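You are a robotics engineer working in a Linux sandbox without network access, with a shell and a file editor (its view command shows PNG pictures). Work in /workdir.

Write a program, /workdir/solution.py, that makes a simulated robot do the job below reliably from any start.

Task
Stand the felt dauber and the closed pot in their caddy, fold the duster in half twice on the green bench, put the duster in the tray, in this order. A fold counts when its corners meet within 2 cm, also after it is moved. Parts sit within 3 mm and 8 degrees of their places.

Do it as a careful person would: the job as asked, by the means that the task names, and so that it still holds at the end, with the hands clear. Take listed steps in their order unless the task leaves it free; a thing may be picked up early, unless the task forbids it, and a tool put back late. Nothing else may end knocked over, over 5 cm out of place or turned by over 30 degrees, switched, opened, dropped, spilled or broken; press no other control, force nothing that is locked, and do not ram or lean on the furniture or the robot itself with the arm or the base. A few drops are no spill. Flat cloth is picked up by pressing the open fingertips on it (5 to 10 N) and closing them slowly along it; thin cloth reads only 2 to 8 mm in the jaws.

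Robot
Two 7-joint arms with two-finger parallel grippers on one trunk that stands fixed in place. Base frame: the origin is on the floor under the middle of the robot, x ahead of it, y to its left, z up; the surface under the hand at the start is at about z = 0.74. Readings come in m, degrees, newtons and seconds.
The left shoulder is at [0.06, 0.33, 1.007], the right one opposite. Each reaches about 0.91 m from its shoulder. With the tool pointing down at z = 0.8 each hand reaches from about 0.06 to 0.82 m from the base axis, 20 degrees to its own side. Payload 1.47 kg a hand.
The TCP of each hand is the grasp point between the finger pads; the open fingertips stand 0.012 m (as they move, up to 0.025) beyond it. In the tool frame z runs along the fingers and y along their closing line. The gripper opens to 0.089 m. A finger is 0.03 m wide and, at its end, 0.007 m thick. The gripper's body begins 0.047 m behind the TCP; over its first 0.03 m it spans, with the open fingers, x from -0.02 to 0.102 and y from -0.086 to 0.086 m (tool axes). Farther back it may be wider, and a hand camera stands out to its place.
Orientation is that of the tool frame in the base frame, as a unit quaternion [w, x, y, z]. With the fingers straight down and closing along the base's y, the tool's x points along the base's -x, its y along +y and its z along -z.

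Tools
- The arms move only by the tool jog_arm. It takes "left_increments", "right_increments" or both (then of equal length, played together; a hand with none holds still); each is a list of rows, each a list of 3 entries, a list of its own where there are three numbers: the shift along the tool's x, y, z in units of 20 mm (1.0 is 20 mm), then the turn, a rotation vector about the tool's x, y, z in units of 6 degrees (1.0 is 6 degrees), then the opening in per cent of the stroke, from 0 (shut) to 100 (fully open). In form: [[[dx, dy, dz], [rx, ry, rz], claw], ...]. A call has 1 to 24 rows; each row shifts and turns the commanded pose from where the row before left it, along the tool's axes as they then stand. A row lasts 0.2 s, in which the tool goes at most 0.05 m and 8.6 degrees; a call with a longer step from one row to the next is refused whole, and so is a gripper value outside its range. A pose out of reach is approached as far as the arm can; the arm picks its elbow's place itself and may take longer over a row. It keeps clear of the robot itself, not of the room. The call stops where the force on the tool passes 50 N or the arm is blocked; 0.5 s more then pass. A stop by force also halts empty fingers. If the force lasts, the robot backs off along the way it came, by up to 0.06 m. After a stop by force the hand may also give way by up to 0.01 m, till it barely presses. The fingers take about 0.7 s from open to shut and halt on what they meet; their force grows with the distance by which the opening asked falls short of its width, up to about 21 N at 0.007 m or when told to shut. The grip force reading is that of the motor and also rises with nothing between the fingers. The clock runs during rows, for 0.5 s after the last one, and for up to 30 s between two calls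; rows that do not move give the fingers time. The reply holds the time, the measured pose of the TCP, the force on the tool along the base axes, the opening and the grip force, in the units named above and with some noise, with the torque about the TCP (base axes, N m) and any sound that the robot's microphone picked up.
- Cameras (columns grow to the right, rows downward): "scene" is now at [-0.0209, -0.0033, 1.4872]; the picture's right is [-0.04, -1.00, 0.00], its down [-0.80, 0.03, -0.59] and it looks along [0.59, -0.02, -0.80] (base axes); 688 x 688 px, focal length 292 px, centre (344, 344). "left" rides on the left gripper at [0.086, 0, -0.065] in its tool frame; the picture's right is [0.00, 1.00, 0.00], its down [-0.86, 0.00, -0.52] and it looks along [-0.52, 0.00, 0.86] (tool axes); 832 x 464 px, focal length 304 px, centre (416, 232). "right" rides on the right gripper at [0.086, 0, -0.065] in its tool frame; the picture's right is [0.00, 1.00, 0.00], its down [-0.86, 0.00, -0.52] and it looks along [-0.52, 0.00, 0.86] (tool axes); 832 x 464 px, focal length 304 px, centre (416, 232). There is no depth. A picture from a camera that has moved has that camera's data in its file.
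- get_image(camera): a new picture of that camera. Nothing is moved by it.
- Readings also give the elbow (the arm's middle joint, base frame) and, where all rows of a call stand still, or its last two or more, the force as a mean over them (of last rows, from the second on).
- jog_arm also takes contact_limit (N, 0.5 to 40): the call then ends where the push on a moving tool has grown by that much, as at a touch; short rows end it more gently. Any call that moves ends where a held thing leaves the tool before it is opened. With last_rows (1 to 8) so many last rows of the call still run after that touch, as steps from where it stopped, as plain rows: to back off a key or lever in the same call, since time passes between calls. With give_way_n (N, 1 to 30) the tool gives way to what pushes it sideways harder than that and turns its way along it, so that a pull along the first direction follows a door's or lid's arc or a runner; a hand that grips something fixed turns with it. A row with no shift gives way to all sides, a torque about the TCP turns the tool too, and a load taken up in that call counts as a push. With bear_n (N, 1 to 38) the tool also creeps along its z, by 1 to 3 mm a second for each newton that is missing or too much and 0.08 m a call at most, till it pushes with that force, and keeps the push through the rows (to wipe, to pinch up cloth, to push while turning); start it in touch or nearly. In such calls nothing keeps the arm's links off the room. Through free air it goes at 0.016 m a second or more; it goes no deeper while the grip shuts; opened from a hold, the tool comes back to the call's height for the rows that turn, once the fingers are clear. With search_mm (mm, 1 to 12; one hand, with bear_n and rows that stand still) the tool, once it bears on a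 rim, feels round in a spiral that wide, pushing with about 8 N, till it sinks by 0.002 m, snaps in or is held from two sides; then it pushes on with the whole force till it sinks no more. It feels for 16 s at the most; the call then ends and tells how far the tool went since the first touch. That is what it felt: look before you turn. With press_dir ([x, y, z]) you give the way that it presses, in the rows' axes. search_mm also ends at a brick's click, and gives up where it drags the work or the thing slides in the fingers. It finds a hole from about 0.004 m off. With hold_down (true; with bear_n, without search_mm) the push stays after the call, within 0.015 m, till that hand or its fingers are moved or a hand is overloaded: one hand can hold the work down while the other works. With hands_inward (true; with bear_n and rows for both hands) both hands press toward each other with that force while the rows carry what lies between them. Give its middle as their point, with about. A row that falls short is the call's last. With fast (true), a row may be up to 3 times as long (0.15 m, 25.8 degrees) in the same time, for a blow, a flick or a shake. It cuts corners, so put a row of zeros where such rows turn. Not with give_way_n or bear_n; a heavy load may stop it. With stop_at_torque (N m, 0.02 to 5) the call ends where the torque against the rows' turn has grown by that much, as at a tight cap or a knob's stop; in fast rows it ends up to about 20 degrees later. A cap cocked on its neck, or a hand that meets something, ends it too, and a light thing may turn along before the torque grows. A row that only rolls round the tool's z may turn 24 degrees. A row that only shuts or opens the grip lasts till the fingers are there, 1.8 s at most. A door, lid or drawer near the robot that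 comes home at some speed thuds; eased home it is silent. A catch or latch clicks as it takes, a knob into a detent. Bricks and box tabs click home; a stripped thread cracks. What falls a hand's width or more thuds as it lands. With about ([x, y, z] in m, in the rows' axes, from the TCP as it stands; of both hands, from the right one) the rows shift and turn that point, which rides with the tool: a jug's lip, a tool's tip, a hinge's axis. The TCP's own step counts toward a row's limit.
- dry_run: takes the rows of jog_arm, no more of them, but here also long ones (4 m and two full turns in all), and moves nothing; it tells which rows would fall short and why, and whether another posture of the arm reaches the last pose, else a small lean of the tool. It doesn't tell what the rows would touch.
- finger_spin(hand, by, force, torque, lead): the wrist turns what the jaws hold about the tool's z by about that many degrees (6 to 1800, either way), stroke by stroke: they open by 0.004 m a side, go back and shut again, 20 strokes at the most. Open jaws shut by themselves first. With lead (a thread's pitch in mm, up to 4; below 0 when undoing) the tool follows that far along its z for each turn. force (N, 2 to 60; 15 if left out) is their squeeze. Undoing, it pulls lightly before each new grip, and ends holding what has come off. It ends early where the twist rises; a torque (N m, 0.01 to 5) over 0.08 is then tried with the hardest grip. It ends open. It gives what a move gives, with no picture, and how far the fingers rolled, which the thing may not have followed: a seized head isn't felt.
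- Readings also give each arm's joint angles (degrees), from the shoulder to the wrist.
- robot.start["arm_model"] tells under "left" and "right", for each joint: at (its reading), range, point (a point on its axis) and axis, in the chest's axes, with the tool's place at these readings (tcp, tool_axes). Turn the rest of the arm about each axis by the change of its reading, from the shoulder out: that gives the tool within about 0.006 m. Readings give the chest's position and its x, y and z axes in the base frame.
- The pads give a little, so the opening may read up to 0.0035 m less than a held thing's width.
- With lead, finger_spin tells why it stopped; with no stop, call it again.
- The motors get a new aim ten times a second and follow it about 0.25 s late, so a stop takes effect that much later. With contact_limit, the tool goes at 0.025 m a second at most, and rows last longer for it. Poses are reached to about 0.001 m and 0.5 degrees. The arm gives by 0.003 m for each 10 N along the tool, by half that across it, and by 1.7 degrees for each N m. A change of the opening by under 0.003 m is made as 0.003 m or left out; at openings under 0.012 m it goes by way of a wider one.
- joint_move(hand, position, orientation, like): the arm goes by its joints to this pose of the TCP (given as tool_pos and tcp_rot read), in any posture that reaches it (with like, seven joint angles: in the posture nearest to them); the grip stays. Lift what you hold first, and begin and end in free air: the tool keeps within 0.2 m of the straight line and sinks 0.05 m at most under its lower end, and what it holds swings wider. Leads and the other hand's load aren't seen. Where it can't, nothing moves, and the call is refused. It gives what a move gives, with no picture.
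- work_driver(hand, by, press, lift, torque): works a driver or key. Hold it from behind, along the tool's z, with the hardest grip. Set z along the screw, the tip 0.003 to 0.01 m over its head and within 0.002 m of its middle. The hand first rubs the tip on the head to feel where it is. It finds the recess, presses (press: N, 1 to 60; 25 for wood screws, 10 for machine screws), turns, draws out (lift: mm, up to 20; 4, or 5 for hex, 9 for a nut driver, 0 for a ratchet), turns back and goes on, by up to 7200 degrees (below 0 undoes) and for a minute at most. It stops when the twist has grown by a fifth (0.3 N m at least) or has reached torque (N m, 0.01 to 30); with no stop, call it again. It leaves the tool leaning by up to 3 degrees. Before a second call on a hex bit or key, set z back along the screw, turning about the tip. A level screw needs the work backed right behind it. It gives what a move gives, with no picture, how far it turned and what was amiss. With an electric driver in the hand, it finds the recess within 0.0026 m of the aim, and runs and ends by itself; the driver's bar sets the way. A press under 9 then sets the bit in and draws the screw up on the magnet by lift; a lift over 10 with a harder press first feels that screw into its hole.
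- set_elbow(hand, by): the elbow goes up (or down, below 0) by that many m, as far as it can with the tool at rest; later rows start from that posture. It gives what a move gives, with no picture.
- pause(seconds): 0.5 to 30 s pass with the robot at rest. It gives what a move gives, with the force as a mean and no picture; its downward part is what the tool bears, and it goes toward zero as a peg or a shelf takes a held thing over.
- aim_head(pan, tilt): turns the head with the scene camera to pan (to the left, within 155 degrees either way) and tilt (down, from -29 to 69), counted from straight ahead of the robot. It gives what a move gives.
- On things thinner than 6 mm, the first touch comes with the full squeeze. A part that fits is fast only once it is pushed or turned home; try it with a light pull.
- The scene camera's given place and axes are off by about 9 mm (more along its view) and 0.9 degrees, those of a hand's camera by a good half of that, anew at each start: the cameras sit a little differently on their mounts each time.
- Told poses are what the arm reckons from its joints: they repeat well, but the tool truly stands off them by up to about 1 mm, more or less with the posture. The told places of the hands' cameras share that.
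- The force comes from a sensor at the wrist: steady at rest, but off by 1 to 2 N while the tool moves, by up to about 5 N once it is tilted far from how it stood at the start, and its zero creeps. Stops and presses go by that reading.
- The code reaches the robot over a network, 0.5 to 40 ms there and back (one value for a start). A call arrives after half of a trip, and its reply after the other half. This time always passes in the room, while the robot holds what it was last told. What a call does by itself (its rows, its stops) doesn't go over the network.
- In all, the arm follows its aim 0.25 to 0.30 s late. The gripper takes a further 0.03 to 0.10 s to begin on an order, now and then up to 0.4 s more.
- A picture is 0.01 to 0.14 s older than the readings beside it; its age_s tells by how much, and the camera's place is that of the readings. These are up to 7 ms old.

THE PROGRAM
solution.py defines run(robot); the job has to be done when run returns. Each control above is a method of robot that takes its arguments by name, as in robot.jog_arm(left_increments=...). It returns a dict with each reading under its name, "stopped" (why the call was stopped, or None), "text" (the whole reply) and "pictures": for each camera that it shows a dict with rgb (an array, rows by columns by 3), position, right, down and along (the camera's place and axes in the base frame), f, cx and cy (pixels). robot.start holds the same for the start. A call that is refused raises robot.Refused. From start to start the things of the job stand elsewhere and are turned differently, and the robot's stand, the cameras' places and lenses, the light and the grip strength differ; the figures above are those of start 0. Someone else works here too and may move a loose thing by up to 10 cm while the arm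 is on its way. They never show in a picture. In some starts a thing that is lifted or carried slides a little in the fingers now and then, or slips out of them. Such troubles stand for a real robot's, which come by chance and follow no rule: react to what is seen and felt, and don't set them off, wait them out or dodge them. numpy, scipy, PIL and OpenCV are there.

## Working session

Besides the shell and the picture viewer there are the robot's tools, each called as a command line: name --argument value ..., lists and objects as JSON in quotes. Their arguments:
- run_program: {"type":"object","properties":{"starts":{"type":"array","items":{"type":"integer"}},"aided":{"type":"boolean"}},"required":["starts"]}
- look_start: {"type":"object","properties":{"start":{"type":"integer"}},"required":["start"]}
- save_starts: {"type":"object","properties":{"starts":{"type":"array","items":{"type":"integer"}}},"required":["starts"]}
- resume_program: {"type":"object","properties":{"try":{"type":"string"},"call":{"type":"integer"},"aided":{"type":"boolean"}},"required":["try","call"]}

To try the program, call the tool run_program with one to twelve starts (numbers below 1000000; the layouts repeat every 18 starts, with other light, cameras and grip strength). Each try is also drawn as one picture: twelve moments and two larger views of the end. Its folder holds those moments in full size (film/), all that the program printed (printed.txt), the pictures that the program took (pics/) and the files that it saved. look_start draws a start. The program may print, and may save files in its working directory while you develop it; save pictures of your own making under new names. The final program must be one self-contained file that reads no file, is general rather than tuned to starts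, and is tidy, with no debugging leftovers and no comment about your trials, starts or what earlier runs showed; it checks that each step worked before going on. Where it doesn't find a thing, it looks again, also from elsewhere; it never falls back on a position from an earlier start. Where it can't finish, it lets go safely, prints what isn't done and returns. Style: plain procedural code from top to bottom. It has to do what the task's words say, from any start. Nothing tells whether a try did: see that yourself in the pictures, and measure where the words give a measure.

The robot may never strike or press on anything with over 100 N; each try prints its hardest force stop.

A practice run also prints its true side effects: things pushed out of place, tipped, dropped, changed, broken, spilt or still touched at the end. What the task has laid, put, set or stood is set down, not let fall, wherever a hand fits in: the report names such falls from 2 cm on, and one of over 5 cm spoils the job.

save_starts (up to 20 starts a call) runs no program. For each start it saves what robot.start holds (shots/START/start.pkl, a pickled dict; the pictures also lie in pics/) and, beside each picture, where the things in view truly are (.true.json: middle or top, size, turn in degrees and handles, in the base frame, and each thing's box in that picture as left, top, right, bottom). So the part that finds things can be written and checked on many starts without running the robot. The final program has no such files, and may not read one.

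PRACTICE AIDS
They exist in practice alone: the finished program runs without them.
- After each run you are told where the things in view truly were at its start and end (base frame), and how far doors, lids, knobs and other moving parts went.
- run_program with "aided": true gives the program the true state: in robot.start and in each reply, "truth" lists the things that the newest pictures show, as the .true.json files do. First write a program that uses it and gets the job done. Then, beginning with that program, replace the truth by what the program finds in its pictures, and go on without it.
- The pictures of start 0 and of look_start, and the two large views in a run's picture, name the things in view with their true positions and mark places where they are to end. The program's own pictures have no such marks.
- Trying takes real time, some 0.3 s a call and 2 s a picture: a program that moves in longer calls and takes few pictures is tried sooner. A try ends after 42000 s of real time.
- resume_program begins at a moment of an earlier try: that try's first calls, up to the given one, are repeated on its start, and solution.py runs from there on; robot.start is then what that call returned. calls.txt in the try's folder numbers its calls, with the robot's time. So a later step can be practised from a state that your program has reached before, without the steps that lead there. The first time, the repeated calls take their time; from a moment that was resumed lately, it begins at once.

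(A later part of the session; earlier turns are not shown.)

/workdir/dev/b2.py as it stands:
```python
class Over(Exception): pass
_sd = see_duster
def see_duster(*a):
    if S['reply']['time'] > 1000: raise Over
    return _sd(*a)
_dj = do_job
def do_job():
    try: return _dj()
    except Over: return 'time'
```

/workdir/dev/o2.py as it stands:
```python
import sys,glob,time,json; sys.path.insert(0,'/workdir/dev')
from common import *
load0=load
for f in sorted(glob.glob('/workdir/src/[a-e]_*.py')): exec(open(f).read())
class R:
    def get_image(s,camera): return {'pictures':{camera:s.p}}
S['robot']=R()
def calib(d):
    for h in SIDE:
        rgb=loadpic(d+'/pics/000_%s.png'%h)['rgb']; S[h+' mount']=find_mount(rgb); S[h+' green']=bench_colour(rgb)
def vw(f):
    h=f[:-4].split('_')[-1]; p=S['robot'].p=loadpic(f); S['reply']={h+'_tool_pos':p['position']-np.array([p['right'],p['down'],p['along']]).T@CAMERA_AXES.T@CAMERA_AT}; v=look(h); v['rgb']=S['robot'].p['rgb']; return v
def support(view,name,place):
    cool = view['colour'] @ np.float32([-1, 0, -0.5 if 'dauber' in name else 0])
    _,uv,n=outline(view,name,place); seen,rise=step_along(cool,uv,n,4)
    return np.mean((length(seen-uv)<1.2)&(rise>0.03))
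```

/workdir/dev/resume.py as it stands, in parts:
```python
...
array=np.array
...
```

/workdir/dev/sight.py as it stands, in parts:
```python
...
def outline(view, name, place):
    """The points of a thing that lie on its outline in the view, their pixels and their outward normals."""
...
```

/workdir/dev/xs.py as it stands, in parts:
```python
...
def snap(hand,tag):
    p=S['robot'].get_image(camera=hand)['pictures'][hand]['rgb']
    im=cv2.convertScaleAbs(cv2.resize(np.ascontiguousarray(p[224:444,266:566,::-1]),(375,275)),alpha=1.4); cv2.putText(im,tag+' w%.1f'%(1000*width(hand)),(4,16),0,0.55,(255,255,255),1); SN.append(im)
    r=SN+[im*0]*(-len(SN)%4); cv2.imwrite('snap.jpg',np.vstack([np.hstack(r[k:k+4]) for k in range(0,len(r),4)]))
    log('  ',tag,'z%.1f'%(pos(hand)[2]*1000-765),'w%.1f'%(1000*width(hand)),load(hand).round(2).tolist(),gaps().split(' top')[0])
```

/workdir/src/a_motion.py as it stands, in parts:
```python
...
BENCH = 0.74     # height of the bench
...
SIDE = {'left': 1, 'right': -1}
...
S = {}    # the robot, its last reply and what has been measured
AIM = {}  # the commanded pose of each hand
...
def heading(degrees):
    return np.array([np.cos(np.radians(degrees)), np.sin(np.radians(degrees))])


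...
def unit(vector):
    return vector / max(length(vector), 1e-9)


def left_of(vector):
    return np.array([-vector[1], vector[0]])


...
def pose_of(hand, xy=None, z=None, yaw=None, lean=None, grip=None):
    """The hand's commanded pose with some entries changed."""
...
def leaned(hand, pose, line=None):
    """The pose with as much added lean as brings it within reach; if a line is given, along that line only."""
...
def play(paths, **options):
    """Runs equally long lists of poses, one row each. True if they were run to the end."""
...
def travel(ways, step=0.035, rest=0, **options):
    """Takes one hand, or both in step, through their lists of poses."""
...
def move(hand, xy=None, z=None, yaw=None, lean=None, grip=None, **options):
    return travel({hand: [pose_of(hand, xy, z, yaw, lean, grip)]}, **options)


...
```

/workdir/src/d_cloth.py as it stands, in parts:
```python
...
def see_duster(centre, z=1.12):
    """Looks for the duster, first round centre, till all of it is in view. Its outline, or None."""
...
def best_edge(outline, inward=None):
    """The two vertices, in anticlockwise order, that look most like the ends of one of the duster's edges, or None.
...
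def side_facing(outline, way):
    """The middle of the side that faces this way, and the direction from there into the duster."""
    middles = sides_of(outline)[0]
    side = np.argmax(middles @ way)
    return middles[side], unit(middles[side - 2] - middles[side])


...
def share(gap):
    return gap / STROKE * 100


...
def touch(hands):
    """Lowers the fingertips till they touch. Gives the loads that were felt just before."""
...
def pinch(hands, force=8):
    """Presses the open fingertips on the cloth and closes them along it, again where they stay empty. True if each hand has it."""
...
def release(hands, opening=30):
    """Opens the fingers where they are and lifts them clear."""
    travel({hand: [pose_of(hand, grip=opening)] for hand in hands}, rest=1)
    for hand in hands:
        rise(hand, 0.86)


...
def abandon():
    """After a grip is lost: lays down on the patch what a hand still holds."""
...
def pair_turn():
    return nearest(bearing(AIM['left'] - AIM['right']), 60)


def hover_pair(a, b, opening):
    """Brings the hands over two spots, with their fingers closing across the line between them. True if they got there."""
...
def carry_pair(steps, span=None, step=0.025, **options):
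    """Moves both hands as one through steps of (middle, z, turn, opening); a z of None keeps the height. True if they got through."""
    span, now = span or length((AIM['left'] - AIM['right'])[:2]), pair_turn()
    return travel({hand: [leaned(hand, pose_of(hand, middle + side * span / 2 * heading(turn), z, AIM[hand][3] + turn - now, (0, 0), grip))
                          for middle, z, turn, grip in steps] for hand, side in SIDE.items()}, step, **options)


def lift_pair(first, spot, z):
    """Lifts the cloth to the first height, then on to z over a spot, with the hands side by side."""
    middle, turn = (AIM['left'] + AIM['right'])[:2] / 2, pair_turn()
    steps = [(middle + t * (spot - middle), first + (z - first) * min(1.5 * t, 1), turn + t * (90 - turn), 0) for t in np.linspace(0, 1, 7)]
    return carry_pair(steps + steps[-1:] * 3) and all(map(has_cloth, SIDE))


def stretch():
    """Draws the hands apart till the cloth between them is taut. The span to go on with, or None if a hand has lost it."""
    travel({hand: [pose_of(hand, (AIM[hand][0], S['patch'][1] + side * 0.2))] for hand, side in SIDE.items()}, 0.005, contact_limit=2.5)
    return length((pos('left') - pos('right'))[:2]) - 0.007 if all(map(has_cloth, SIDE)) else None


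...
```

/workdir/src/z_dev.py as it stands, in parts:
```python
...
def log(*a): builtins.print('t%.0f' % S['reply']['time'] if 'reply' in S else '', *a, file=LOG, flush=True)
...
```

```bash
cd /workdir; cat src/z_dev.py dev/x13.py dev/b2.py dev/resume.py dev/ls.py dev/sn.py dev/xs.py dev/tl.py
```

```text
# ================= development hooks
import functools, builtins, traceback, time
LOG = open('log.txt', 'w')
def log(*a): builtins.print('t%.0f' % S['reply']['time'] if 'reply' in S else '', *a, file=LOG, flush=True)
TN = {'dauber': 'felt dauber', 'lying dauber': 'felt dauber', 'pot': 'turned pot', 'lid': 'turned lid'}
TRUE = {}
def _upd(r):
    t = r.get('truth')
    if isinstance(t, dict): t = t.get('things', t)
    for x in t or []: TRUE[x['name']] = x
def mm(v): return '(' + ' '.join('%.0f' % (1000 * x) for x in v) + ')'
def tpos(name):
    t = TRUE.get(TN.get(name, name))
    return None if t is None else np.array((t.get('centre') or t['top'])[:2])
def tstate(name):
    t = TRUE.get(TN.get(name, name))
    return '' if t is None or 'foot_top_z' not in t else '%s foot %.1f tilt %s' % (mm(t['centre'][:2]), t['foot_top_z'][0] * 1000, t['tilt'])
def gaps():
    t = TRUE.get('duster')
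    if t is None: return ''
    C = np.array(t['own_corners']); d = lambda i, j: np.linalg.norm(C[i] - C[j]) * 1000
    g = sorted([d(0, 1), d(2, 3), d(0, 3), d(1, 2), d(0, 2), d(1, 3)])
    return 'gap %s top %.0f ' % ('%.0f' % g[-1] if g[-1] < 100 else '%.0f,%.0f' % tuple(g[:2]), t['top_z'] * 1000 - 740) + ''.join(mm(c - [0, 0, 0.74]) for c in C)
class Spy:
    def __init__(self, r): self.r = r; self.start = r.start; self.Refused = r.Refused; _upd(r.start)
    def __getattr__(self, k):
        f = getattr(self.r, k)
        def g(**kw):
            try: r = f(**kw)
            except self.Refused as e: log('  REFUSED', k, str(e)[:150]); raise
            _upd(r)
            if kw.get('bear_n') == 10 and len(kw.get('left_increments') or kw['right_increments']) == 10: S['wlog'] = min(r['left_grip_width'], r['right_grip_width'])
            if k == 'get_image': S['pic'] = r['pictures'][kw['camera']]
            if r.get('stopped') and 'as much as was asked' not in r['stopped']: log('  STOP', k, r['stopped'][:160])
            if 'out of reach' in r.get('text', ''): log('  SHORT', [l[-90:] for l in r['text'].split('\n') if 'out of reach' in l][:1], {h: AIM[h].round(2).tolist() for h in SIDE if h + '_increments' in kw})
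            if 'search_mm' in kw: log('  SEARCH from', [mm(pos(h)) for h in SIDE if h + '_increments' in kw])
            return r
        return g
def hook(name, after):
    if name not in globals(): return
    f = globals()[name]
    @functools.wraps(f)
    def g(*a, **k):
        r = f(*a, **k)
        try: after(r, *a, **k)
        except Exception: log('hook', name, traceback.format_exc()[-300:])
        return r
    globals()[name] = g
def _find(r, view, name, *a, **k):
    t = tpos(name)
    log(' find', name, None if r is None else '%s %.0f sc%.2f err%s' % (mm(r[:2]), r[3], match(view, name, r), mm(r[:2] - t) if t is not None else ''), tstate(name) if r is None or (t is not None and length(r[:2] - t) > 0.004) else '')
hook('find', _find)
hook('swing', lambda r, h, p: r or log('  NOSWING', h, p.round(2).tolist()))
for _n in ('pick', 'carry', 'insert', 'seated'):
    hook(_n, lambda r, h, name, *a, _n=_n: log(_n, h, name, r, mm(pos(h)), 'w%.1f' % (width(h) * 1000), 'F', np.round(S['reply'][h + '_force']).tolist(), tstate(name)))
hook('stow', lambda r, name: log('STOW', name, r))
hook('find_bench', lambda r, v: log('bench', mm(r), mm(np.array(TRUE['green bench']['top'][:2]) + [-0.34, 0.64]) if 'green bench' in TRUE else ''))
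import pickle
DBG = []; DATA = []
def tile(im, tag):
    cv2.putText(im, str(tag), (4, 16), 0, 0.5, (255, 255, 255), 1)
    DBG.append(im)
    r = DBG + [np.zeros_like(im)] * (-len(DBG) % 6)
    cv2.imwrite('dbg.jpg', np.vstack([np.hstack(r[k:k + 6]) for k in range(0, len(r), 6)]))
def _trace(r, view, centre, z):
    if r is None: return log(' trace None')
    c = (r.min(0) + r.max(0)) / 2; half = 0.2 if np.ptp(r, axis=0).max() > 0.22 else 0.125; cell = half / 150
    im = np.ascontiguousarray(chart(view, S['pic']['rgb'], c, half, z, cell)[0][:300, :300][::-1, ::-1, ::-1])
    px = lambda p: tuple(int(round(v)) for v in (299 - (p[:2] - c + half) / cell)[::-1])
    t = TRUE.get('duster')
    for k, q in enumerate(np.array(t['own_corners']) if t else []):
        cv2.circle(im, px(q), 2, (255, 0, 0), 1); cv2.putText(im, str(k), px(q), 0, 0.45, (255, 60, 60), 1)
    S.setdefault('in vain', []); S.setdefault('hem', np.zeros(2)); e = best_edge(r)
    if e: cv2.line(im, px(r[e[0][0]]), px(r[e[1][0]]), (0, 0, 255), 1)
    m, stray = sides_of(r)
    txt = 'A%.2f %.0fx%.0f s%.0f' % (area(r) / EDGE ** 2, *(1000 * np.sort(length(m[:2] - m[2:]))), 1000 * stray)
    if 'crease' in S and is_square(r): txt += ' st%.0f,%.0f' % tuple(1000 * stagger(r))
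    tile(im, 't%.0f ' % S['reply']['time'] + txt); log('T', txt, gaps() if area(r) < 0.06 and stray < 0.04 else '')
    DATA.append(dict(view={k: view[k] for k in ('at', 'axes')}, rgb=S['pic']['rgb'], outline=r, truth=t, time=S['reply']['time'], green={h: S[h + ' green'] for h in SIDE}, AT=dict(AT), corner=S['corner'], AIM=dict(AIM), S={k: v for k, v in S.items() if k not in ('robot', 'reply', 'pic', 'view')}))
    pickle.dump(DATA, open('data.pkl', 'wb'))
hook('trace_duster', _trace)
def state(): return ' | '.join('%s w%.1f' % (mm(pos(h)), width(h) * 1000) for h in SIDE)
hook('pinch_edge', lambda r, h, *a: log(' pinch_edge', bool(r), 'd%.0f w%.1f>%.1f' % (1000 * a[2], 1000 * S.get('wlog', 0), 1000 * width(h)), gaps().split(' top')[0]))
hook('pinch', lambda r, hands, *a: (r and len(hands) == 2) or log(' pinch', r, [round(1000 * width(h), 1) for h in hands]))
for _n in ('lift_pair', 'hover_pair', 'straddle', 'abandon', 'drape'):
    hook(_n, lambda r, *a, _n=_n, **k: r or log(' ' + _n, r, state()))
def mark(tag): log('   ', tag, gaps().split('top')[-1])
hook('stretch', lambda r: log('  span', r and round(r * 1000), [round(width(h) * 1000, 1) for h in SIDE]))
for _n in ('spread', 'unroll', 'shake_out', 'fold_sheet', 'fold_strip', 'pat', 'slide', 'draw_in', 'smooth', 'lay_in_tray', 'do_job'):
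    hook(_n, lambda r, *a, _n=_n, **k: log(_n.upper(), '' if r is None else r, gaps().split(' top')[0] if _n == 'pat' else ''))
hook('drag', lambda r, *a: log('DRAG'))
hook('mark_out', lambda r: log('patch', mm(S['patch']), mm(S['corner'])))
_run = run
def run(robot):
    try: _run(Spy(robot))
    except Exception: log(traceback.format_exc()); raise
SN=[]
def snap(hand,tag):
    p=S['robot'].get_image(camera=hand)['pictures'][hand]['rgb']
    im=cv2.convertScaleAbs(cv2.resize(np.ascontiguousarray(p[224:444,266:566,::-1]),(375,275)),alpha=1.4); cv2.putText(im,tag+' w%.1f'%(1000*width(hand)),(4,16),0,0.55,(255,255,255),1); SN.append(im)
    r=SN+[im*0]*(-len(SN)%4); cv2.imwrite('snap.jpg',np.vstack([np.hstack(r[k:k+4]) for k in range(0,len(r),4)]))
    log('  ',tag,'z%.1f'%(pos(hand)[2]*1000-765),'w%.1f'%(1000*width(hand)),load(hand).round(2).tolist(),gaps().split(' top')[0])
def spread3(outline,a,b,deep,opening,back,pics=True):
    inward = left_of(unit(outline[b[0]] - outline[a[0]]))
    if not (hover_pair(*[outline[i] + 0.029 * halving + deep * inward for i, _, halving in (a, b)], opening) and pinch(SIDE, 8)):
        return release(SIDE)
    way = heading(0 if inward @ left_of(heading(pair_turn())) > 0 else 180)
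    end = np.array([min(S['patch'][0] + 0.12, 0.66) if way[0] > 0 else max(S['corner'][0] + 0.11, 0.36), S['patch'][1]])
    span = lift_pair(0.82, end - 0.27 * way, 1.06) and stretch()
    slope = ((-0.28, 1.04), (-0.25, 0.99), (-0.02, 0.81), (back, 0.802))
    if not (span and carry_pair([(end + s * way, z, 90, 0) for s, z in slope], span)):
        return abandon()
    def at(hand, s, apart, z=None, grip=None):
        return leaned(hand, pose_of(hand, end + s * way + [0, SIDE[hand] * (span / 2 + apart)], z, lean=-2 * way, grip=grip), heading(90))
    travel({hand: [at(hand, back, 0), at(hand, 0, 0, 0.775)] for hand in SIDE}, 0.008)
    for hand in SIDE: move(hand, z=BENCH + 0.008, step=0.005, contact_limit=3)
    if pics: snap('left','touch'); snap('right','touch')
    gap = opening / 100 * STROKE
    rows = [(0, 0, 0)] * 3 + [(gap / 2 * t, 0, opening * t) for t in np.linspace(0, 1, 8)] + [(gap / 2 + 0.025 * t, 0.016 * t, opening) for t in np.linspace(0, 1, 6)]
    play({hand: [at(hand, s, apart, None, grip) for s, apart, grip in rows] for hand in SIDE}, bear_n=5)
    if pics: snap('left','drag'); snap('right','drag')
    release(SIDE, opening)
    S['hem'] = way
def experiment():
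    o=see_duster(S['patch'])
    for v in ((0.018,45,0.018),)*4:
        log('variant',v); spread3(o,*best_edge(o),*v); o=see_duster(S['patch'])
_sd = see_duster
def see_duster(*a):
    if S['reply']['time'] > 1000: raise Over
    return _sd(*a)
_dj = do_job
def do_job():
    try: return _dj()
    except Over: return 'time'
# resume.py RUN K EXPERIMENT : builds a solution.py that goes on from the K-th look at the duster
from o2 import *
import pickle,re,os,base64
run_,k,exp=sys.argv[1],int(sys.argv[2]),sys.argv[3]
d='/workdir/runs/'+run_; D=pickle.load(open(d+'/data.pkl','rb'))[k]
if 'S' in D: st=D['S']; aim=D['AIM']
else:
    calib(d); s0,_=load0(int(run_.split('start')[1])%18); AT.update(D['AT']); S['corner']=D['corner']; mark_out()
    st={k:v for k,v in S.items() if k!='robot'}; st.update(model=s0['arm_model'],chest=np.array(s0['chest position']),trailing=np.zeros(2))
    aim={'left':np.r_[S['patch']+[0,0.09],1.12,270,0,0,100],'right':np.array([0.42,-0.56,1.06,-150,0,0,100])}
st['in vain']=[]
def plain(v): return {k:plain(x) for k,x in v.items()} if isinstance(v,dict) else ('np',v.tolist()) if isinstance(v,np.ndarray) else v
code='''
array=np.array
def _un(v): return {k:_un(x) for k,x in v.items()} if isinstance(v,dict) else np.array(v[1]) if isinstance(v,tuple) and v[0]=='np' else v
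def _run(robot):
    S.update(_un(%r)); AT.update(_un(%r)); AIM.update(_un(%r)); S['robot']=robot; S['reply']=robot.pause(seconds=0.5)
    experiment()
'''%(plain(st),plain(D['AT']),plain(aim))
open('/workdir/solution.py','w').write(''.join(open(f).read() for f in sorted(glob.glob('/workdir/src/[a-ez]_*.py')))+code+open('/workdir/dev/'+exp).read())
compile(open('/workdir/solution.py').read(),'s','exec')
print([l[:60] for l in open(d+'/calls.txt') if 'get_image' in l and abs(float(re.findall(r'[\d.]+',l)[1])-D['time'])<1.5])
# ls.py RUN [starts] : one compact line a start
import sys,glob,re
for d in sorted(glob.glob('/workdir/runs/%s_*'%sys.argv[1])):
    s=d.split('start')[1]
    if sys.argv[2:] and s not in sys.argv[2:]: continue
    out=[];k=0
    for l in open(d+'/log.txt'):
        l=re.sub(r'^t\d+ +','',l.strip()); g=re.search(r'gap ([\d,]+)',l); g='g'+g.group(1) if g else ''; st=re.search(r' st(\d+,\d+)',l); g+=' s'+st.group(1) if st else ''
        if l.startswith('T '): out.append('[%d:%s%s]'%(k,l[3:7].lstrip('0'),' '+g if g else '')); k+=1
        elif l.startswith('pinch_edge'): out.append('PE%s(%s)'%('' if 'True' in l else 'x',' '.join(l.split()[2:4])))
        elif l.startswith('pinch'): out.append('p'+l.split('[')[1][:-1].replace(' ',''))
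        elif l.startswith('span'): 
            if 'None' in l: out.append('lost')
        elif l.startswith('STOP') and 'left the tool' not in l and 'it sank' not in l: out.append('STOP')
        elif l.startswith('SHORT'): out.append('short')
        elif l.startswith('STOW') and 'False' in l: out.append(l)
        elif l.startswith('UNROLL'): out.append('U' if 'True' in l else 'u')
        elif l.split()[0] in ('SPREAD','SHAKE_OUT','FOLD_SHEET','FOLD_STRIP','SLIDE','DRAW_IN','SMOOTH','PAT','DO_JOB','abandon','LAY_IN_TRAY'): out.append({'SPREAD':'S','SHAKE_OUT':'K','FOLD_SHEET':'F1','FOLD_STRIP':'F2'}.get(l.split()[0],l.split()[0].lower()))
    print(s,' '.join(out))
import sys,glob,cv2,numpy as np
d=glob.glob('/workdir/runs/%s_*'%sys.argv[1])[0]
ims=[cv2.imread(d+'/'+n) for n in ('snap.jpg','dbg.jpg')]; ims=[cv2.resize(i,(1500,i.shape[0]*1500//i.shape[1])) for i in ims if i is not None]
cv2.imwrite('/workdir/dev/v.jpg',np.vstack(ims))
SN=[]
def snap(hand,tag):
    p=S['robot'].get_image(camera=hand)['pictures'][hand]['rgb']
    im=cv2.convertScaleAbs(cv2.resize(np.ascontiguousarray(p[224:444,266:566,::-1]),(375,275)),alpha=1.4); cv2.putText(im,tag+' w%.1f'%(1000*width(hand)),(4,16),0,0.55,(255,255,255),1); SN.append(im)
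    r=SN+[im*0]*(-len(SN)%4); cv2.imwrite('snap.jpg',np.vstack([np.hstack(r[k:k+4]) for k in range(0,len(r),4)]))
    log('  ',tag,'z%.1f'%(pos(hand)[2]*1000-765),'w%.1f'%(1000*width(hand)),load(hand).round(2).tolist(),gaps().split(' top')[0])
# tl.py RUN START:k,k-k ... chosen tiles of dbg.jpg
import sys,cv2,numpy as np
T=[]
for a in sys.argv[2:]:
    s,ks=a.split(':'); im=cv2.imread('/workdir/runs/%s_start%s/dbg.jpg'%(sys.argv[1],s))
    for part in ks.split(','):
        r=[int(v) for v in part.split('-')]
        for k in range(r[0],r[-1]+1):
            t=im[k//6*300:k//6*300+300,k%6*300:k%6*300+300].copy()
            if t.shape[0]==300 and t.any(): t=cv2.convertScaleAbs(t,alpha=1.25); cv2.putText(t,'%s:%d'%(s,k),(4,294),0,0.55,(0,255,255),1); T.append(t)
T+=[T[0]*0]*(-len(T)%6)
cv2.imwrite('/workdir/dev/v.jpg',np.vstack([np.hstack(T[i:i+6]) for i in range(0,len(T),6)]))
```

```bash
cd /workdir; python3 dev/ls.py 073; python3 dev/sn.py 075; grep -v "find" runs/073_start83/log.txt | head -40
```

```text
67 [0:.30] S [1:.60] S [2:.78] S [3:.87] U [4:.99] F1 [5:.52 g7,19] PE(d42 w6.7>6.7) F2 [6:.27 g10 s8,2] pat [7:.27 g10 s10,2] slide [8:.27 g10 s8,1] PE(d50 w12.3>12.3) draw_in [9:.29 g32 s5,5] smooth [10:.29 g33 s3,5] lay_in_tray do_job
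68 [0:.28] S [1:.69] S [2:.82] S [3:.94] U [4:1.00] F1 [5:.53 g6,8] PE(d42 w7.0>7.0) F2 [6:.27 g10 s2,8] pat [7:.28 g11 s0,8] slide [8:.28 g11 s0,2] PE(d50 w11.1>11.1) draw_in [9:.28 g23 s16,4] smooth [10:.28 g21 s18,3] smooth [11:.28 g20 s18,4] smooth [12:.27 g17 s12,1] smooth [13:.27 g14 s6,1] lay_in_tray do_job
69 [0:.28] S [1:.71] S [2:.91] U [3:1.01] F1 [4:.52 g6,6] PE(d42 w4.4>4.4) F2 [5:.27 g26 s25,8] pat [6:.26 g11 s1,1] slide [7:.26 g12 s1,2] PE(d50 w11.5>11.5) draw_in [8:.31 g61 s15,14] smooth [9:.30 g49 s43,22] smooth [10:.29 g45 s39,22] smooth [11:.29 g43 s38,22] smooth [12:.29 g41 s36,21] smooth [13:.29 g38 s37,21] smooth [14:.28 g36 s31,24] lay_in_tray [15:.23 g36] [16:.28 g36 s32,22] p5.5 p5.3 p2.1 K [17:.30] short short abandon S [18:.19] short short S [19:.20] p0.0,2.1 S [20:.17] p2.3 K [21:.31] S [22:.43] S [23:.92] U [24:.97] S [25:.91] U
70 [0:.31] S [1:.74] S [2:.89] U [3:.93] S [4:.85] S [5:.87] U [6:.92] S [7:.84] S [8:.86] U [9:.91] S [10:.74] S [11:.81] abandon S [12:.59] S [13:.74] S [14:.86] U [15:.94] S [16:.83] S [17:.83] S [18:.76] S
71 [0:.28] S [1:.68] S [2:.88] U [3:1.00] F1 [4:.52 g5,7] PE(d42 w2.3>2.3) F2 [5:.26 g65 s26,8] pat [6:.27 g13 s1,7] slide [7:.27 g13 s26,10] PE(d50 w7.2>7.2) draw_in [8:.27 g10 s10,8] smooth [9:.27 g10 s1,8] lay_in_tray do_job
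72 [0:.26] S [1:.76] S [2:.83] S [3:.86] U [4:.92] S [5:.86] U [6:.93] S [7:.86] U [8:.98] S [9:.94] U [10:1.03] F1 [11:.53 g5,10] PE(d42 w6.7>6.7) F2 [12:.26 g34 s2,10] pat [13:.27 g23 s9,14] slide [14:.28 g23 s13,20] PE(d50 w8.1>8.1) draw_in [15:.26 g23 s15,8] smooth [16:.27 g23 s16,6] smooth [17:.26 g19 s14,2] smooth [18:.26 g17 s13,1] smooth [19:.26 g20 s12,0] smooth [20:.26 g23 s10,1] lay_in_tray do_job
77 [0:.28] S [1:.73] S [2:.93] U [3:.96] S [4:.88] U [5:.97] S [6:.85] S [7:.82] S [8:.88] U [9:.90] S [10:.90] U [11:.96] S [12:.90] U [13:.94] S [14:.81] S [15:.81] S [16:.76] short S [17:.83] S [18:.80] S
78 [0:.25] S [1:.35] short S [2:.83] S [3:.94] U [4:1.02] F1 [5:.52 g8,18] PE(d42 w6.8>6.8) F2 [6:.27 g21 s9,6] pat [7:.28 g17 s2,5] slide [8:.27 g16 s8,8] PE(d50 w11.6>11.6) draw_in [9:.28 g16 s16,9] smooth [10:.28 g16 s16,10] smooth [11:.27 g12 s11,11] lay_in_tray do_job
80 [0:.30] S [1:.69] S [2:.89] U [3:.94] S [4:.86] S [5:.87] U [6:.93] S [7:.87] U [8:.95] S [9:.89] U [10:1.02] F1 [11:.53 g5,10] PE(d42 w2.4>2.4) F2 [12:.27 g53 s48,20] pat [13:.26 g23 s14,11] slide [14:.26 g23 s14,12] PE(d50 w2.7>2.7) draw_in [15:.26 g22 s16,10] smooth [16:.27 g22 s14,10] smooth [17:.27 g21 s13,9] smooth [18:.26 g21 s10,8] lay_in_tray do_job
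81 [0:.29] short S [1:.67] S [2:.91] U [3:.91] S [4:.82] short S [5:.86] U [6:.89] S [7:.82] S [8:.85] S [9:.82] short S [10:.88] U [11:.90] S [12:.83] short S [13:.91] U [14:.99] short S [15:.94] U [16:1.01] F1 [17:.53 g2,5] PE(d42 w6.0>6.0) F2 [18:.26 g12 s8,1] pat [19:.26 g12 s7,1] slide [20:.26 g11 s9,1] PE(d50 w7.2>7.2) draw_in
83 STOW dauber False do_job
84 [0:.27] S [1:.71] S [2:.89] U [3:.94] S [4:.90] U [5:1.02] F1 [6:.53 g2,14] PE(d42 w12.0>12.0) F2 [7:.36] S [8:.34] abandon S [9:.33] S [10:.43] S [11:.76] S [12:.76] S [13:.77] S [14:.84] S [15:.81] S [16:.85] S [17:.86] U [18:.94] S
t8 bench (200 321) (200 320)
t19 seated right dauber False (334 -149 900) w88.8 F [0.0, 0.0, 0.0] (345 -34) foot 740.0 tilt 0
t28 pick right dauber True (345 -34 787) w19.2 F [0.0, -0.0, 0.0] (345 -34) foot 740.0 tilt 0
t28   STOP jog_arm stopped in row 11 (right hand): the held thing left the tool; the commanded pose is now the measured one
t30 carry right dauber False (332 -184 815) w0.0 F [0.0, 0.0, -0.0] (334 -216) foot 732.0 tilt 124
t35 seated right dauber False (336 -149 899) w88.3 F [-0.0, -0.0, -0.0] (334 -216) foot 732.0 tilt 124
t43 pick right dauber True (339 -204 791) w24.0 F [-0.0, 0.0, -0.0] (339 -217) foot 732.0 tilt 123
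t45 carry right dauber True (332 -184 815) w24.0 F [-0.0, -0.0, -1.0] (332 -197) foot 756.0 tilt 123
t48 insert right dauber True (333 -184 790) w23.5 F [-0.0, 1.0, 4.0] (332 -199) foot 746.0 tilt 98
t53 seated right dauber False (335 -150 898) w88.8 F [-0.0, 0.0, -0.0] (332 -203) foot 744.0 tilt 84
t62 pick right dauber True (331 -208 790) w19.7 F [-0.0, 0.0, -0.0] (331 -202) foot 744.0 tilt 84
t63 carry right dauber True (331 -185 814) w19.7 F [0.0, -0.0, -0.0] (331 -179) foot 768.0 tilt 84
t67 insert right dauber True (332 -185 790) w19.7 F [-1.0, -3.0, 7.0] (332 -178) foot 750.0 tilt 92
t72 seated right dauber False (334 -149 898) w88.8 F [-0.0, -0.0, -0.0] (332 -178) foot 749.0 tilt 94
t85 seated right dauber False (335 -146 900) w88.8 F [-0.0, -0.0, -0.0] (332 -178) foot 749.0 tilt 94
t94 pick right dauber True (332 -185 787) w19.7 F [-0.0, 0.0, -0.0] (332 -178) foot 749.0 tilt 93
t95 carry right dauber True (333 -182 815) w19.7 F [-0.0, 0.0, -0.0] (333 -175) foot 777.0 tilt 93
t99 insert right dauber True (333 -182 787) w19.7 F [-2.0, -1.0, 10.0] (333 -175) foot 749.0 tilt 94
t104 seated right dauber False (335 -148 897) w88.8 F [-0.0, 0.0, -0.0] (333 -175) foot 749.0 tilt 94
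t115 seated right dauber False (336 -147 900) w88.8 F [0.0, 0.0, 0.0] (333 -175) foot 749.0 tilt 94
t115 STOW dauber False
t115 DO_JOB the dauber is not in its place, and the steps after that are left 
```

View /workdir/dev/v.jpg

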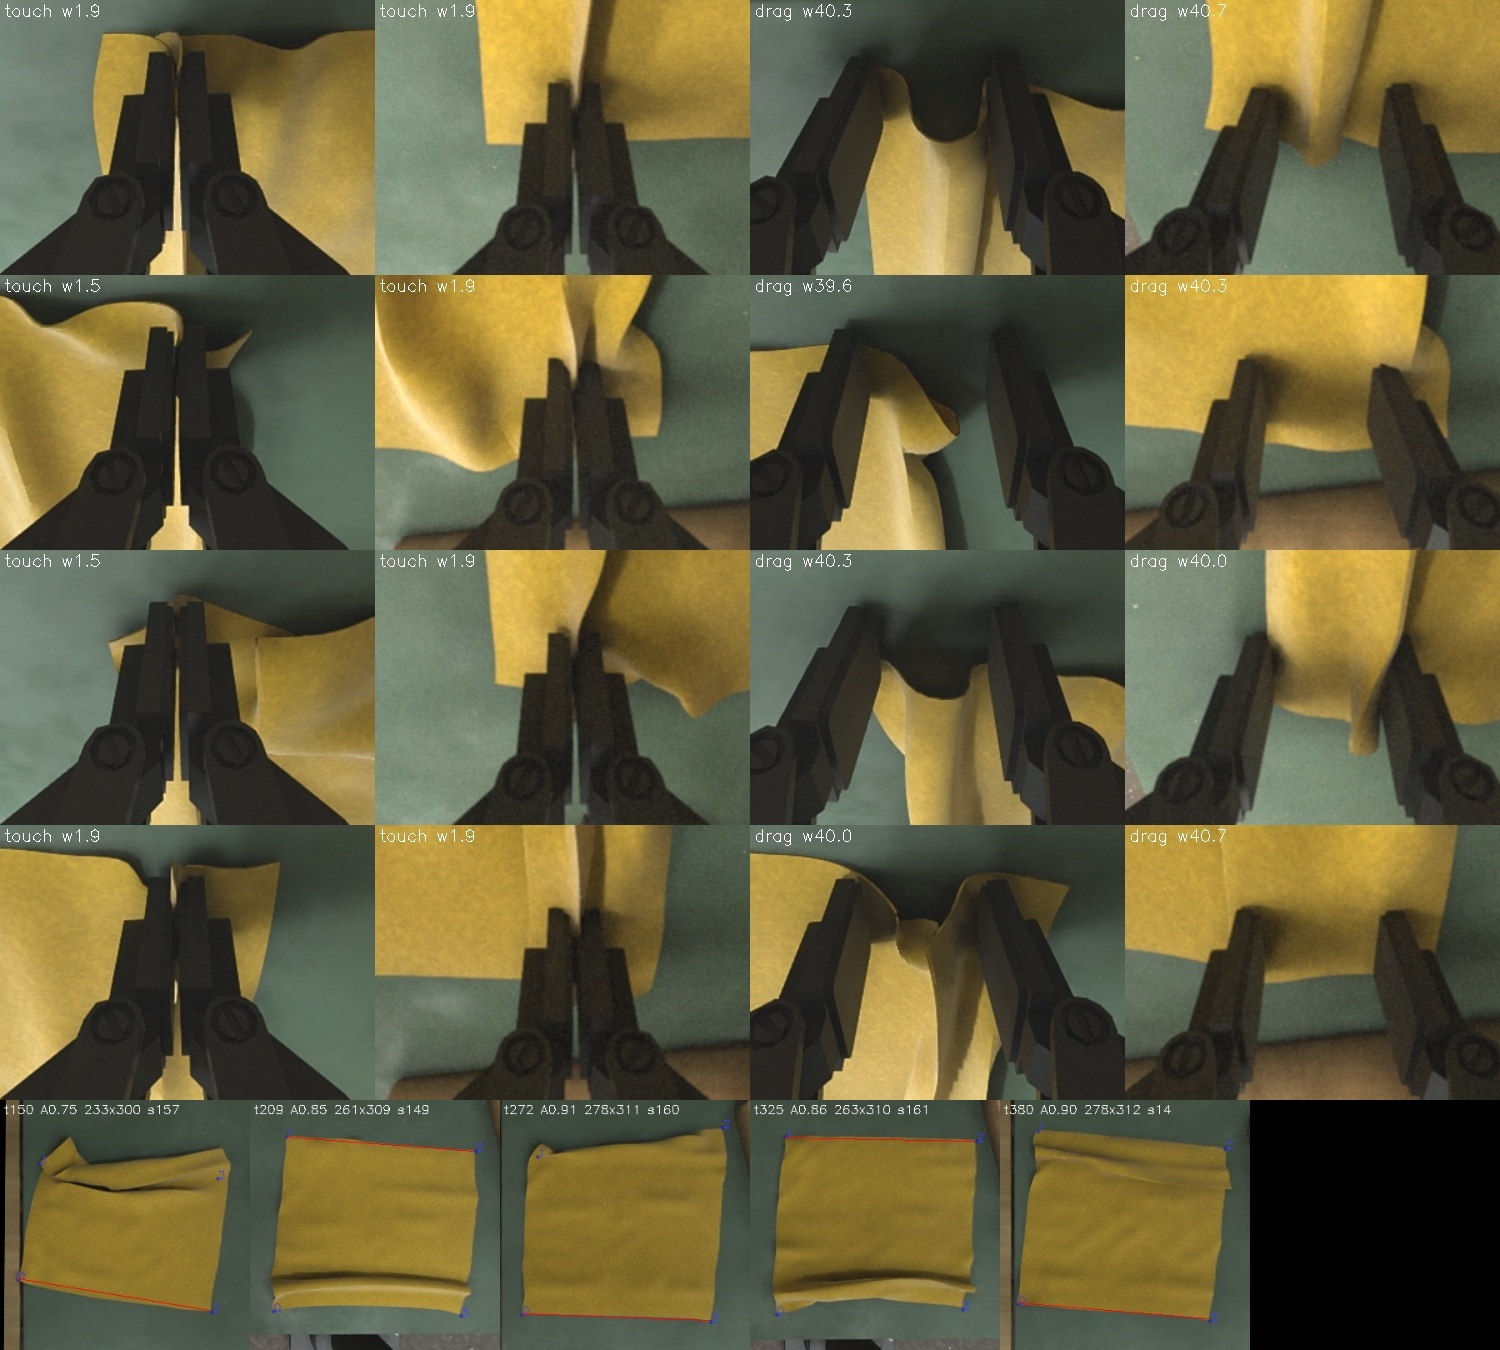

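```bash
cd /workdir/dev; cat xs.py > x14.py; cat >> x14.py <<'E'
def spread3(outline,a,b,deep,opening,back,tilt,pull,pics=True):
    inward = left_of(unit(outline[b[0]] - outline[a[0]]))
    if not (hover_pair(*[outline[i] + 0.029 * halving + deep * inward for i, _, halving in (a, b)], opening) and pinch(SIDE, 8)):
        return release(SIDE)
    way = heading(0 if inward @ left_of(heading(pair_turn())) > 0 else 180)
    end = np.array([min(S['patch'][0] + 0.09, 0.62) if way[0] > 0 else max(S['corner'][0] + 0.15, 0.40), S['patch'][1]])
    span = lift_pair(0.82, end - 0.27 * way, 1.06) and stretch()
    slope = ((-0.28, 1.04), (-0.25, 0.99), (-0.02, 0.81), (back, 0.802))
    if not (span and carry_pair([(end + s * way, z, 90, 0) for s, z in slope], span)):
        return abandon()
    def at(hand, s, z=None, grip=None, lean=tilt):
        return leaned(hand, pose_of(hand, end + s * way + [0, SIDE[hand] * span / 2], z, lean=-lean * way, grip=grip), heading(90))
    travel({hand: [at(hand, back, lean=0), at(hand, 0.005, 0.775)] for hand in SIDE}, 0.008)
    for hand in SIDE: move(hand, z=BENCH + 0.008, step=0.005, contact_limit=3)
    if pics: snap('left','touch'); snap('right','touch')
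    gap = 0.035
    play({hand: [at(hand, 0.005, None, 0)] * 3 + [at(hand, 0.005 - gap / 2 * t, AIM[hand][2] + gap / 2 * t * np.sin(np.radians(tilt)) - 0.002 * t, share(gap) * t) for t in np.linspace(0, 1, 6)] for hand in SIDE}, bear_n=4)
    travel({hand: [at(hand, 0.005 - gap / 2 + pull)] for hand in SIDE}, 0.012, bear_n=4)
    if pics: snap('left','drag'); snap('right','drag')
    release(SIDE, share(gap))
    S['hem'] = way
def experiment():
    o=see_duster(S['patch'])
    for v in ((0.018,45,0.018,10,0.1),)*4:
        log('variant',v); spread3(o,*best_edge(o),*v); o=see_duster(S['patch'])
E
python3 resume.py 073_start70 1 x14.py
```

```text
['96 148.5 s get_image\n']
```

resume_program --try "073_start70" --call 96 --aided true

```text
start 70: the program ran to its end; ended at 375 s after 128 calls; force stops 0; side effects: none; picture: runs/076_start70/film.png
truly, at the start (base frame, m): caddy middle [0.443, -0.146, 0.748], turned -100.0 degrees; turned pot middle [0.346, -0.168, 0.759], turned 165.0 degrees; turned lid middle [0.419, -0.015, 0.756], turned 44.0 degrees; felt dauber middle [0.394, -0.253, 0.767], turned -131.0 degrees; duster middle [0.442, 0.207, 0.754], its own corners [[0.511, 0.195, 0.742], [0.531, 0.154, 0.761], [0.318, 0.185, 0.741], [0.442, 0.3, 0.741]], 30% lying open; green bench top [0.64, -0.27, 0.74], turned 180.0 degrees; tray top [0.642, -0.118, 0.745], turned -76.0 degrees; maple pillar middle [0.412, -0.323, 0.822], turned -90.0 degrees; maple pillar middle [0.412, -0.371, 0.822], turned -90.0 degrees; red candle middle [0.358, -0.323, 0.78], turned -90.0 degrees; maple pillar middle [0.412, -0.419, 0.822], turned -90.0 degrees; red candle middle [0.358, -0.371, 0.78], turned -90.0 degrees; maple pillar middle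 [0.412, -0.467, 0.822], turned -90.0 degrees; red candle middle [0.358, -0.419, 0.78], turned -90.0 degrees; pillar rack middle [0.385, -0.395, 0.752], turned -90.0 degrees; red candle middle [0.358, -0.467, 0.78], turned -90.0 degrees
truly, at the end (base frame, m): caddy middle [0.445, -0.147, 0.748], turned -100.0 degrees; turned pot middle [0.45, -0.119, 0.763], turned 165.0 degrees; turned lid middle [0.45, -0.119, 0.79], turned 44.0 degrees; felt dauber middle [0.437, -0.189, 0.771], turned -131.0 degrees; duster middle [0.561, 0.201, 0.744], its own corners [[0.44, 0.375, 0.746], [0.689, 0.339, 0.741], [0.691, 0.05, 0.741], [0.409, 0.066, 0.755]], 82% lying open; green bench top [0.64, -0.27, 0.74], turned 180.0 degrees; tray top [0.642, -0.118, 0.745], turned -76.0 degrees; maple pillar middle [0.412, -0.467, 0.822], turned -90.0 degrees; fan shaft middle [0.358, -0.734, 0.825], turned -90.0 degrees; maple pillar middle [0.412, -0.419, 0.822], turned -90.0 degrees; turned tree middle [0.358, -0.546, 0.783], turned -90.0 degrees; turned tree middle [0.358, -0.593, 0.783], turned -90.0 degrees; turned tree middle [0.358, -0.64, 0.783], turned -90.0 degrees; red candle middle [0.358, -0.467, 0.78], turned -90.0 degrees; maple pillar middle [0.412, -0.371, 0.822], turned -90.0 degrees; turned tree middle [0.358, -0.687, 0.783], turned -90.0 degrees
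truly, parts that move: postal carton right wall turns from 90 (shut) to 0 (open) degrees: 2 at the start, 2 to 2 on the way, 2 at the end; postal carton back top flap turns from 90 (shut) to 0 (open) degrees: 0 at the start, 0 to 0 on the way, 0 at the end; postal carton back wall turns from 90 (shut) to 0 (open) degrees: 178 at the start, 178 to 178 on the way, 178 at the end; postal carton right bottom flap turns from 90 (shut) to 0 (open) degrees: -0 at the start, -0 to -0 on the way, -0 at the end; postal carton back bottom flap turns from 90 (shut) to 0 (open) degrees: 0 at the start, 0 to 0 on the way, 0 at the end
```

```bash
cd /workdir; python3 dev/sn.py 076; grep -v variant runs/076*/log.txt | cut -c1-130
```

```text
t150 T A0.75 233x300 s157 
t176   span 272 [1.9, 1.9]
t184    touch z11.3 w1.9 [[0.4, -1.3, 0.6], [0.14, 0.08, 0.01]] gap 247,253
t184    touch z3.3 w1.9 [[0.8, 0.3, 1.6], [0.04, 0.12, 0.0]] gap 247,253
t189    drag z-0.3 w35.2 [[0.9, -0.3, 2.7], [0.11, 0.06, -0.01]] gap 251,303
t189    drag z-2.3 w36.3 [[1.6, 0.1, 5.2], [-0.03, 0.04, 0.01]] gap 251,303
t203 T A0.90 276x310 s160 
t235   span 261 [1.9, 1.9]
t243    touch z3.4 w1.9 [[-0.7, 0.3, 1.2], [-0.09, -0.14, 0.0]] gap 251,257
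t243    touch z2.7 w1.9 [[0.1, 0.2, 0.7], [0.0, -0.01, 0.0]] gap 251,257
t248    drag z-2.6 w36.3 [[-1.8, 0.9, 5.1], [-0.06, -0.02, 0.01]] gap 252,278
t248    drag z1.6 w35.5 [[-1.9, -1.0, 8.1], [0.0, 0.15, 0.0]] gap 252,278
t263 T A0.86 262x307 s159 
t290   span 289 [1.9, 1.5]
t297    touch z3.3 w1.9 [[1.1, -1.3, 1.5], [0.01, 0.11, -0.02]] gap 228,230
t297    touch z12.5 w1.5 [[0.9, 0.9, 1.7], [0.1, 0.06, 0.0]] gap 228,230
t302    drag z-2.8 w35.9 [[2.1, -1.2, 5.6], [0.16, 0.05, 0.01]] gap 238,245
t302    drag z-1.4 w35.5 [[2.0, 0.2, 2.0], [0.05, 0.11, -0.01]] gap 239,245
t315 T A0.86 263x314 s84 
t316 T A0.86 263x313 s20 
t348   span 264 [1.9, 1.9]
t356    touch z3.7 w1.9 [[0.0, -0.4, 1.0], [-0.08, -0.06, 0.0]] gap 242,253
t356    touch z5.1 w1.9 [[0.6, 0.5, 0.5], [0.07, 0.06, -0.01]] gap 242,253
t361    drag z-2.8 w36.6 [[-1.9, 0.9, 6.1], [-0.04, -0.01, 0.0]] gap 251,279
t361    drag z1.6 w35.9 [[-0.6, -1.2, 6.5], [0.03, 0.24, 0.04]] gap 251,279
t375 T A0.84 258x308 s159 
```

View /workdir/dev/v.jpg

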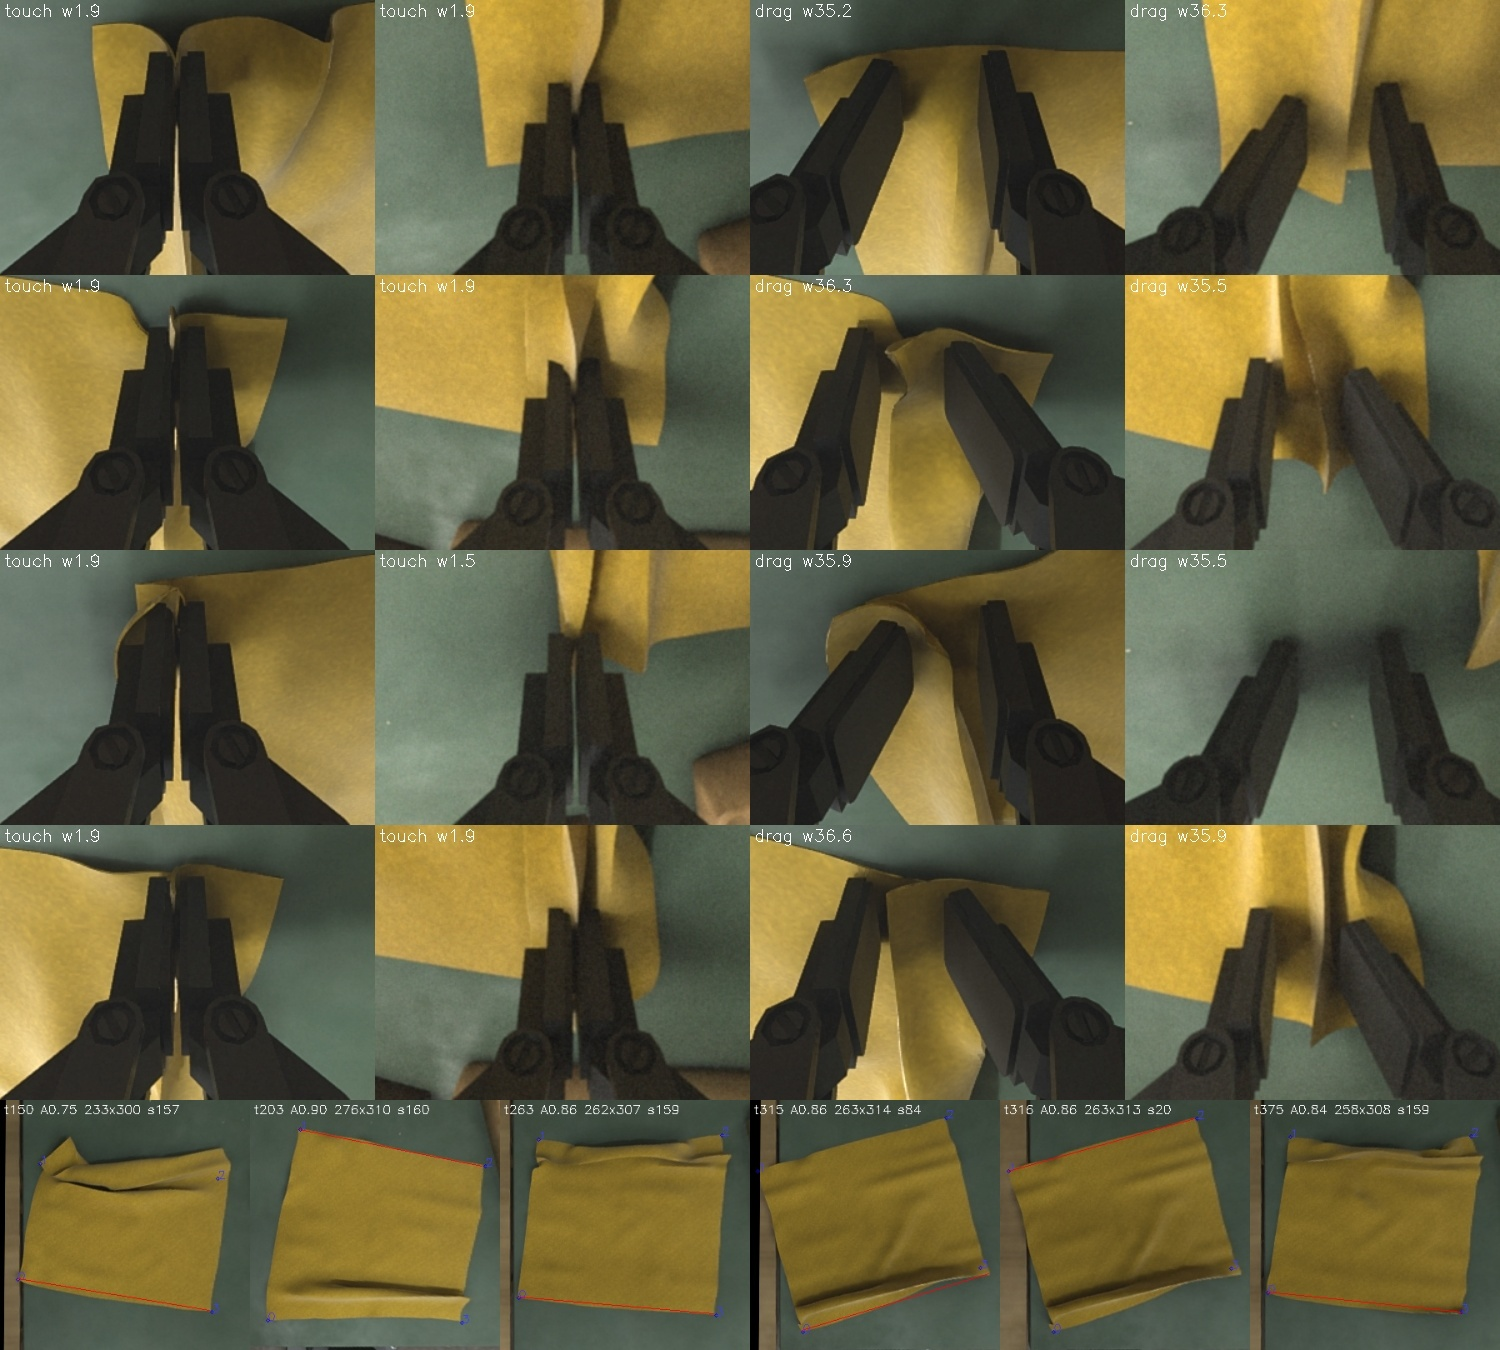

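```bash
cd /workdir/dev; cat xs.py > x15.py; cat >> x15.py <<'E'
def spread3(outline,a,b,deep,opening,back):
    inward = left_of(unit(outline[b[0]] - outline[a[0]]))
    if not (hover_pair(*[outline[i] + 0.029 * halving + deep * inward for i, _, halving in (a, b)], opening) and pinch(SIDE, 8)):
        return release(SIDE)
    way = heading(0 if inward @ left_of(heading(pair_turn())) > 0 else 180)
    end = np.array([min(S['patch'][0] + 0.09, 0.62) if way[0] > 0 else max(S['corner'][0] + 0.17, 0.43), S['patch'][1]])
    span = lift_pair(0.82, end - 0.27 * way, 1.06) and stretch()
    slope = ((-0.28, 1.04), (-0.25, 0.99), (-0.02, 0.81), (back, 0.802))
    if not (span and carry_pair([(end + s * way, z, 90, 0) for s, z in slope], span) and carry_pair([(end, 0.772, 90, 0)], span, 0.008)):
        return abandon()
    release(SIDE, 25)
    S['hem'] = way
def tabdrag(o):
    edge, inward = side_facing(o, S['hem'])
    middle = edge + 0.006 * inward
    if hover_pair(middle - 0.1 * left_of(inward), middle + 0.1 * left_of(inward), 0):
        touch(SIDE)
        snap('left','touch'); snap('right','touch')
        carry_pair([(middle, None, pair_turn(), 0)] * 2 + [(middle - 0.1 * inward, None, 90, 0)], step=0.018, bear_n=3)
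        snap('left','drag'); snap('right','drag')
    release(SIDE, 0)
def experiment():
    o=see_duster(S['patch'])
    for v in ((0.018,45,0.018),)*3:
        spread3(o,*best_edge(o),*v); o=see_duster(S['patch']); tabdrag(o); o=see_duster(S['patch'])
E
python3 resume.py 073_start70 1 x15.py
```

```text
['96 148.5 s get_image\n']
```

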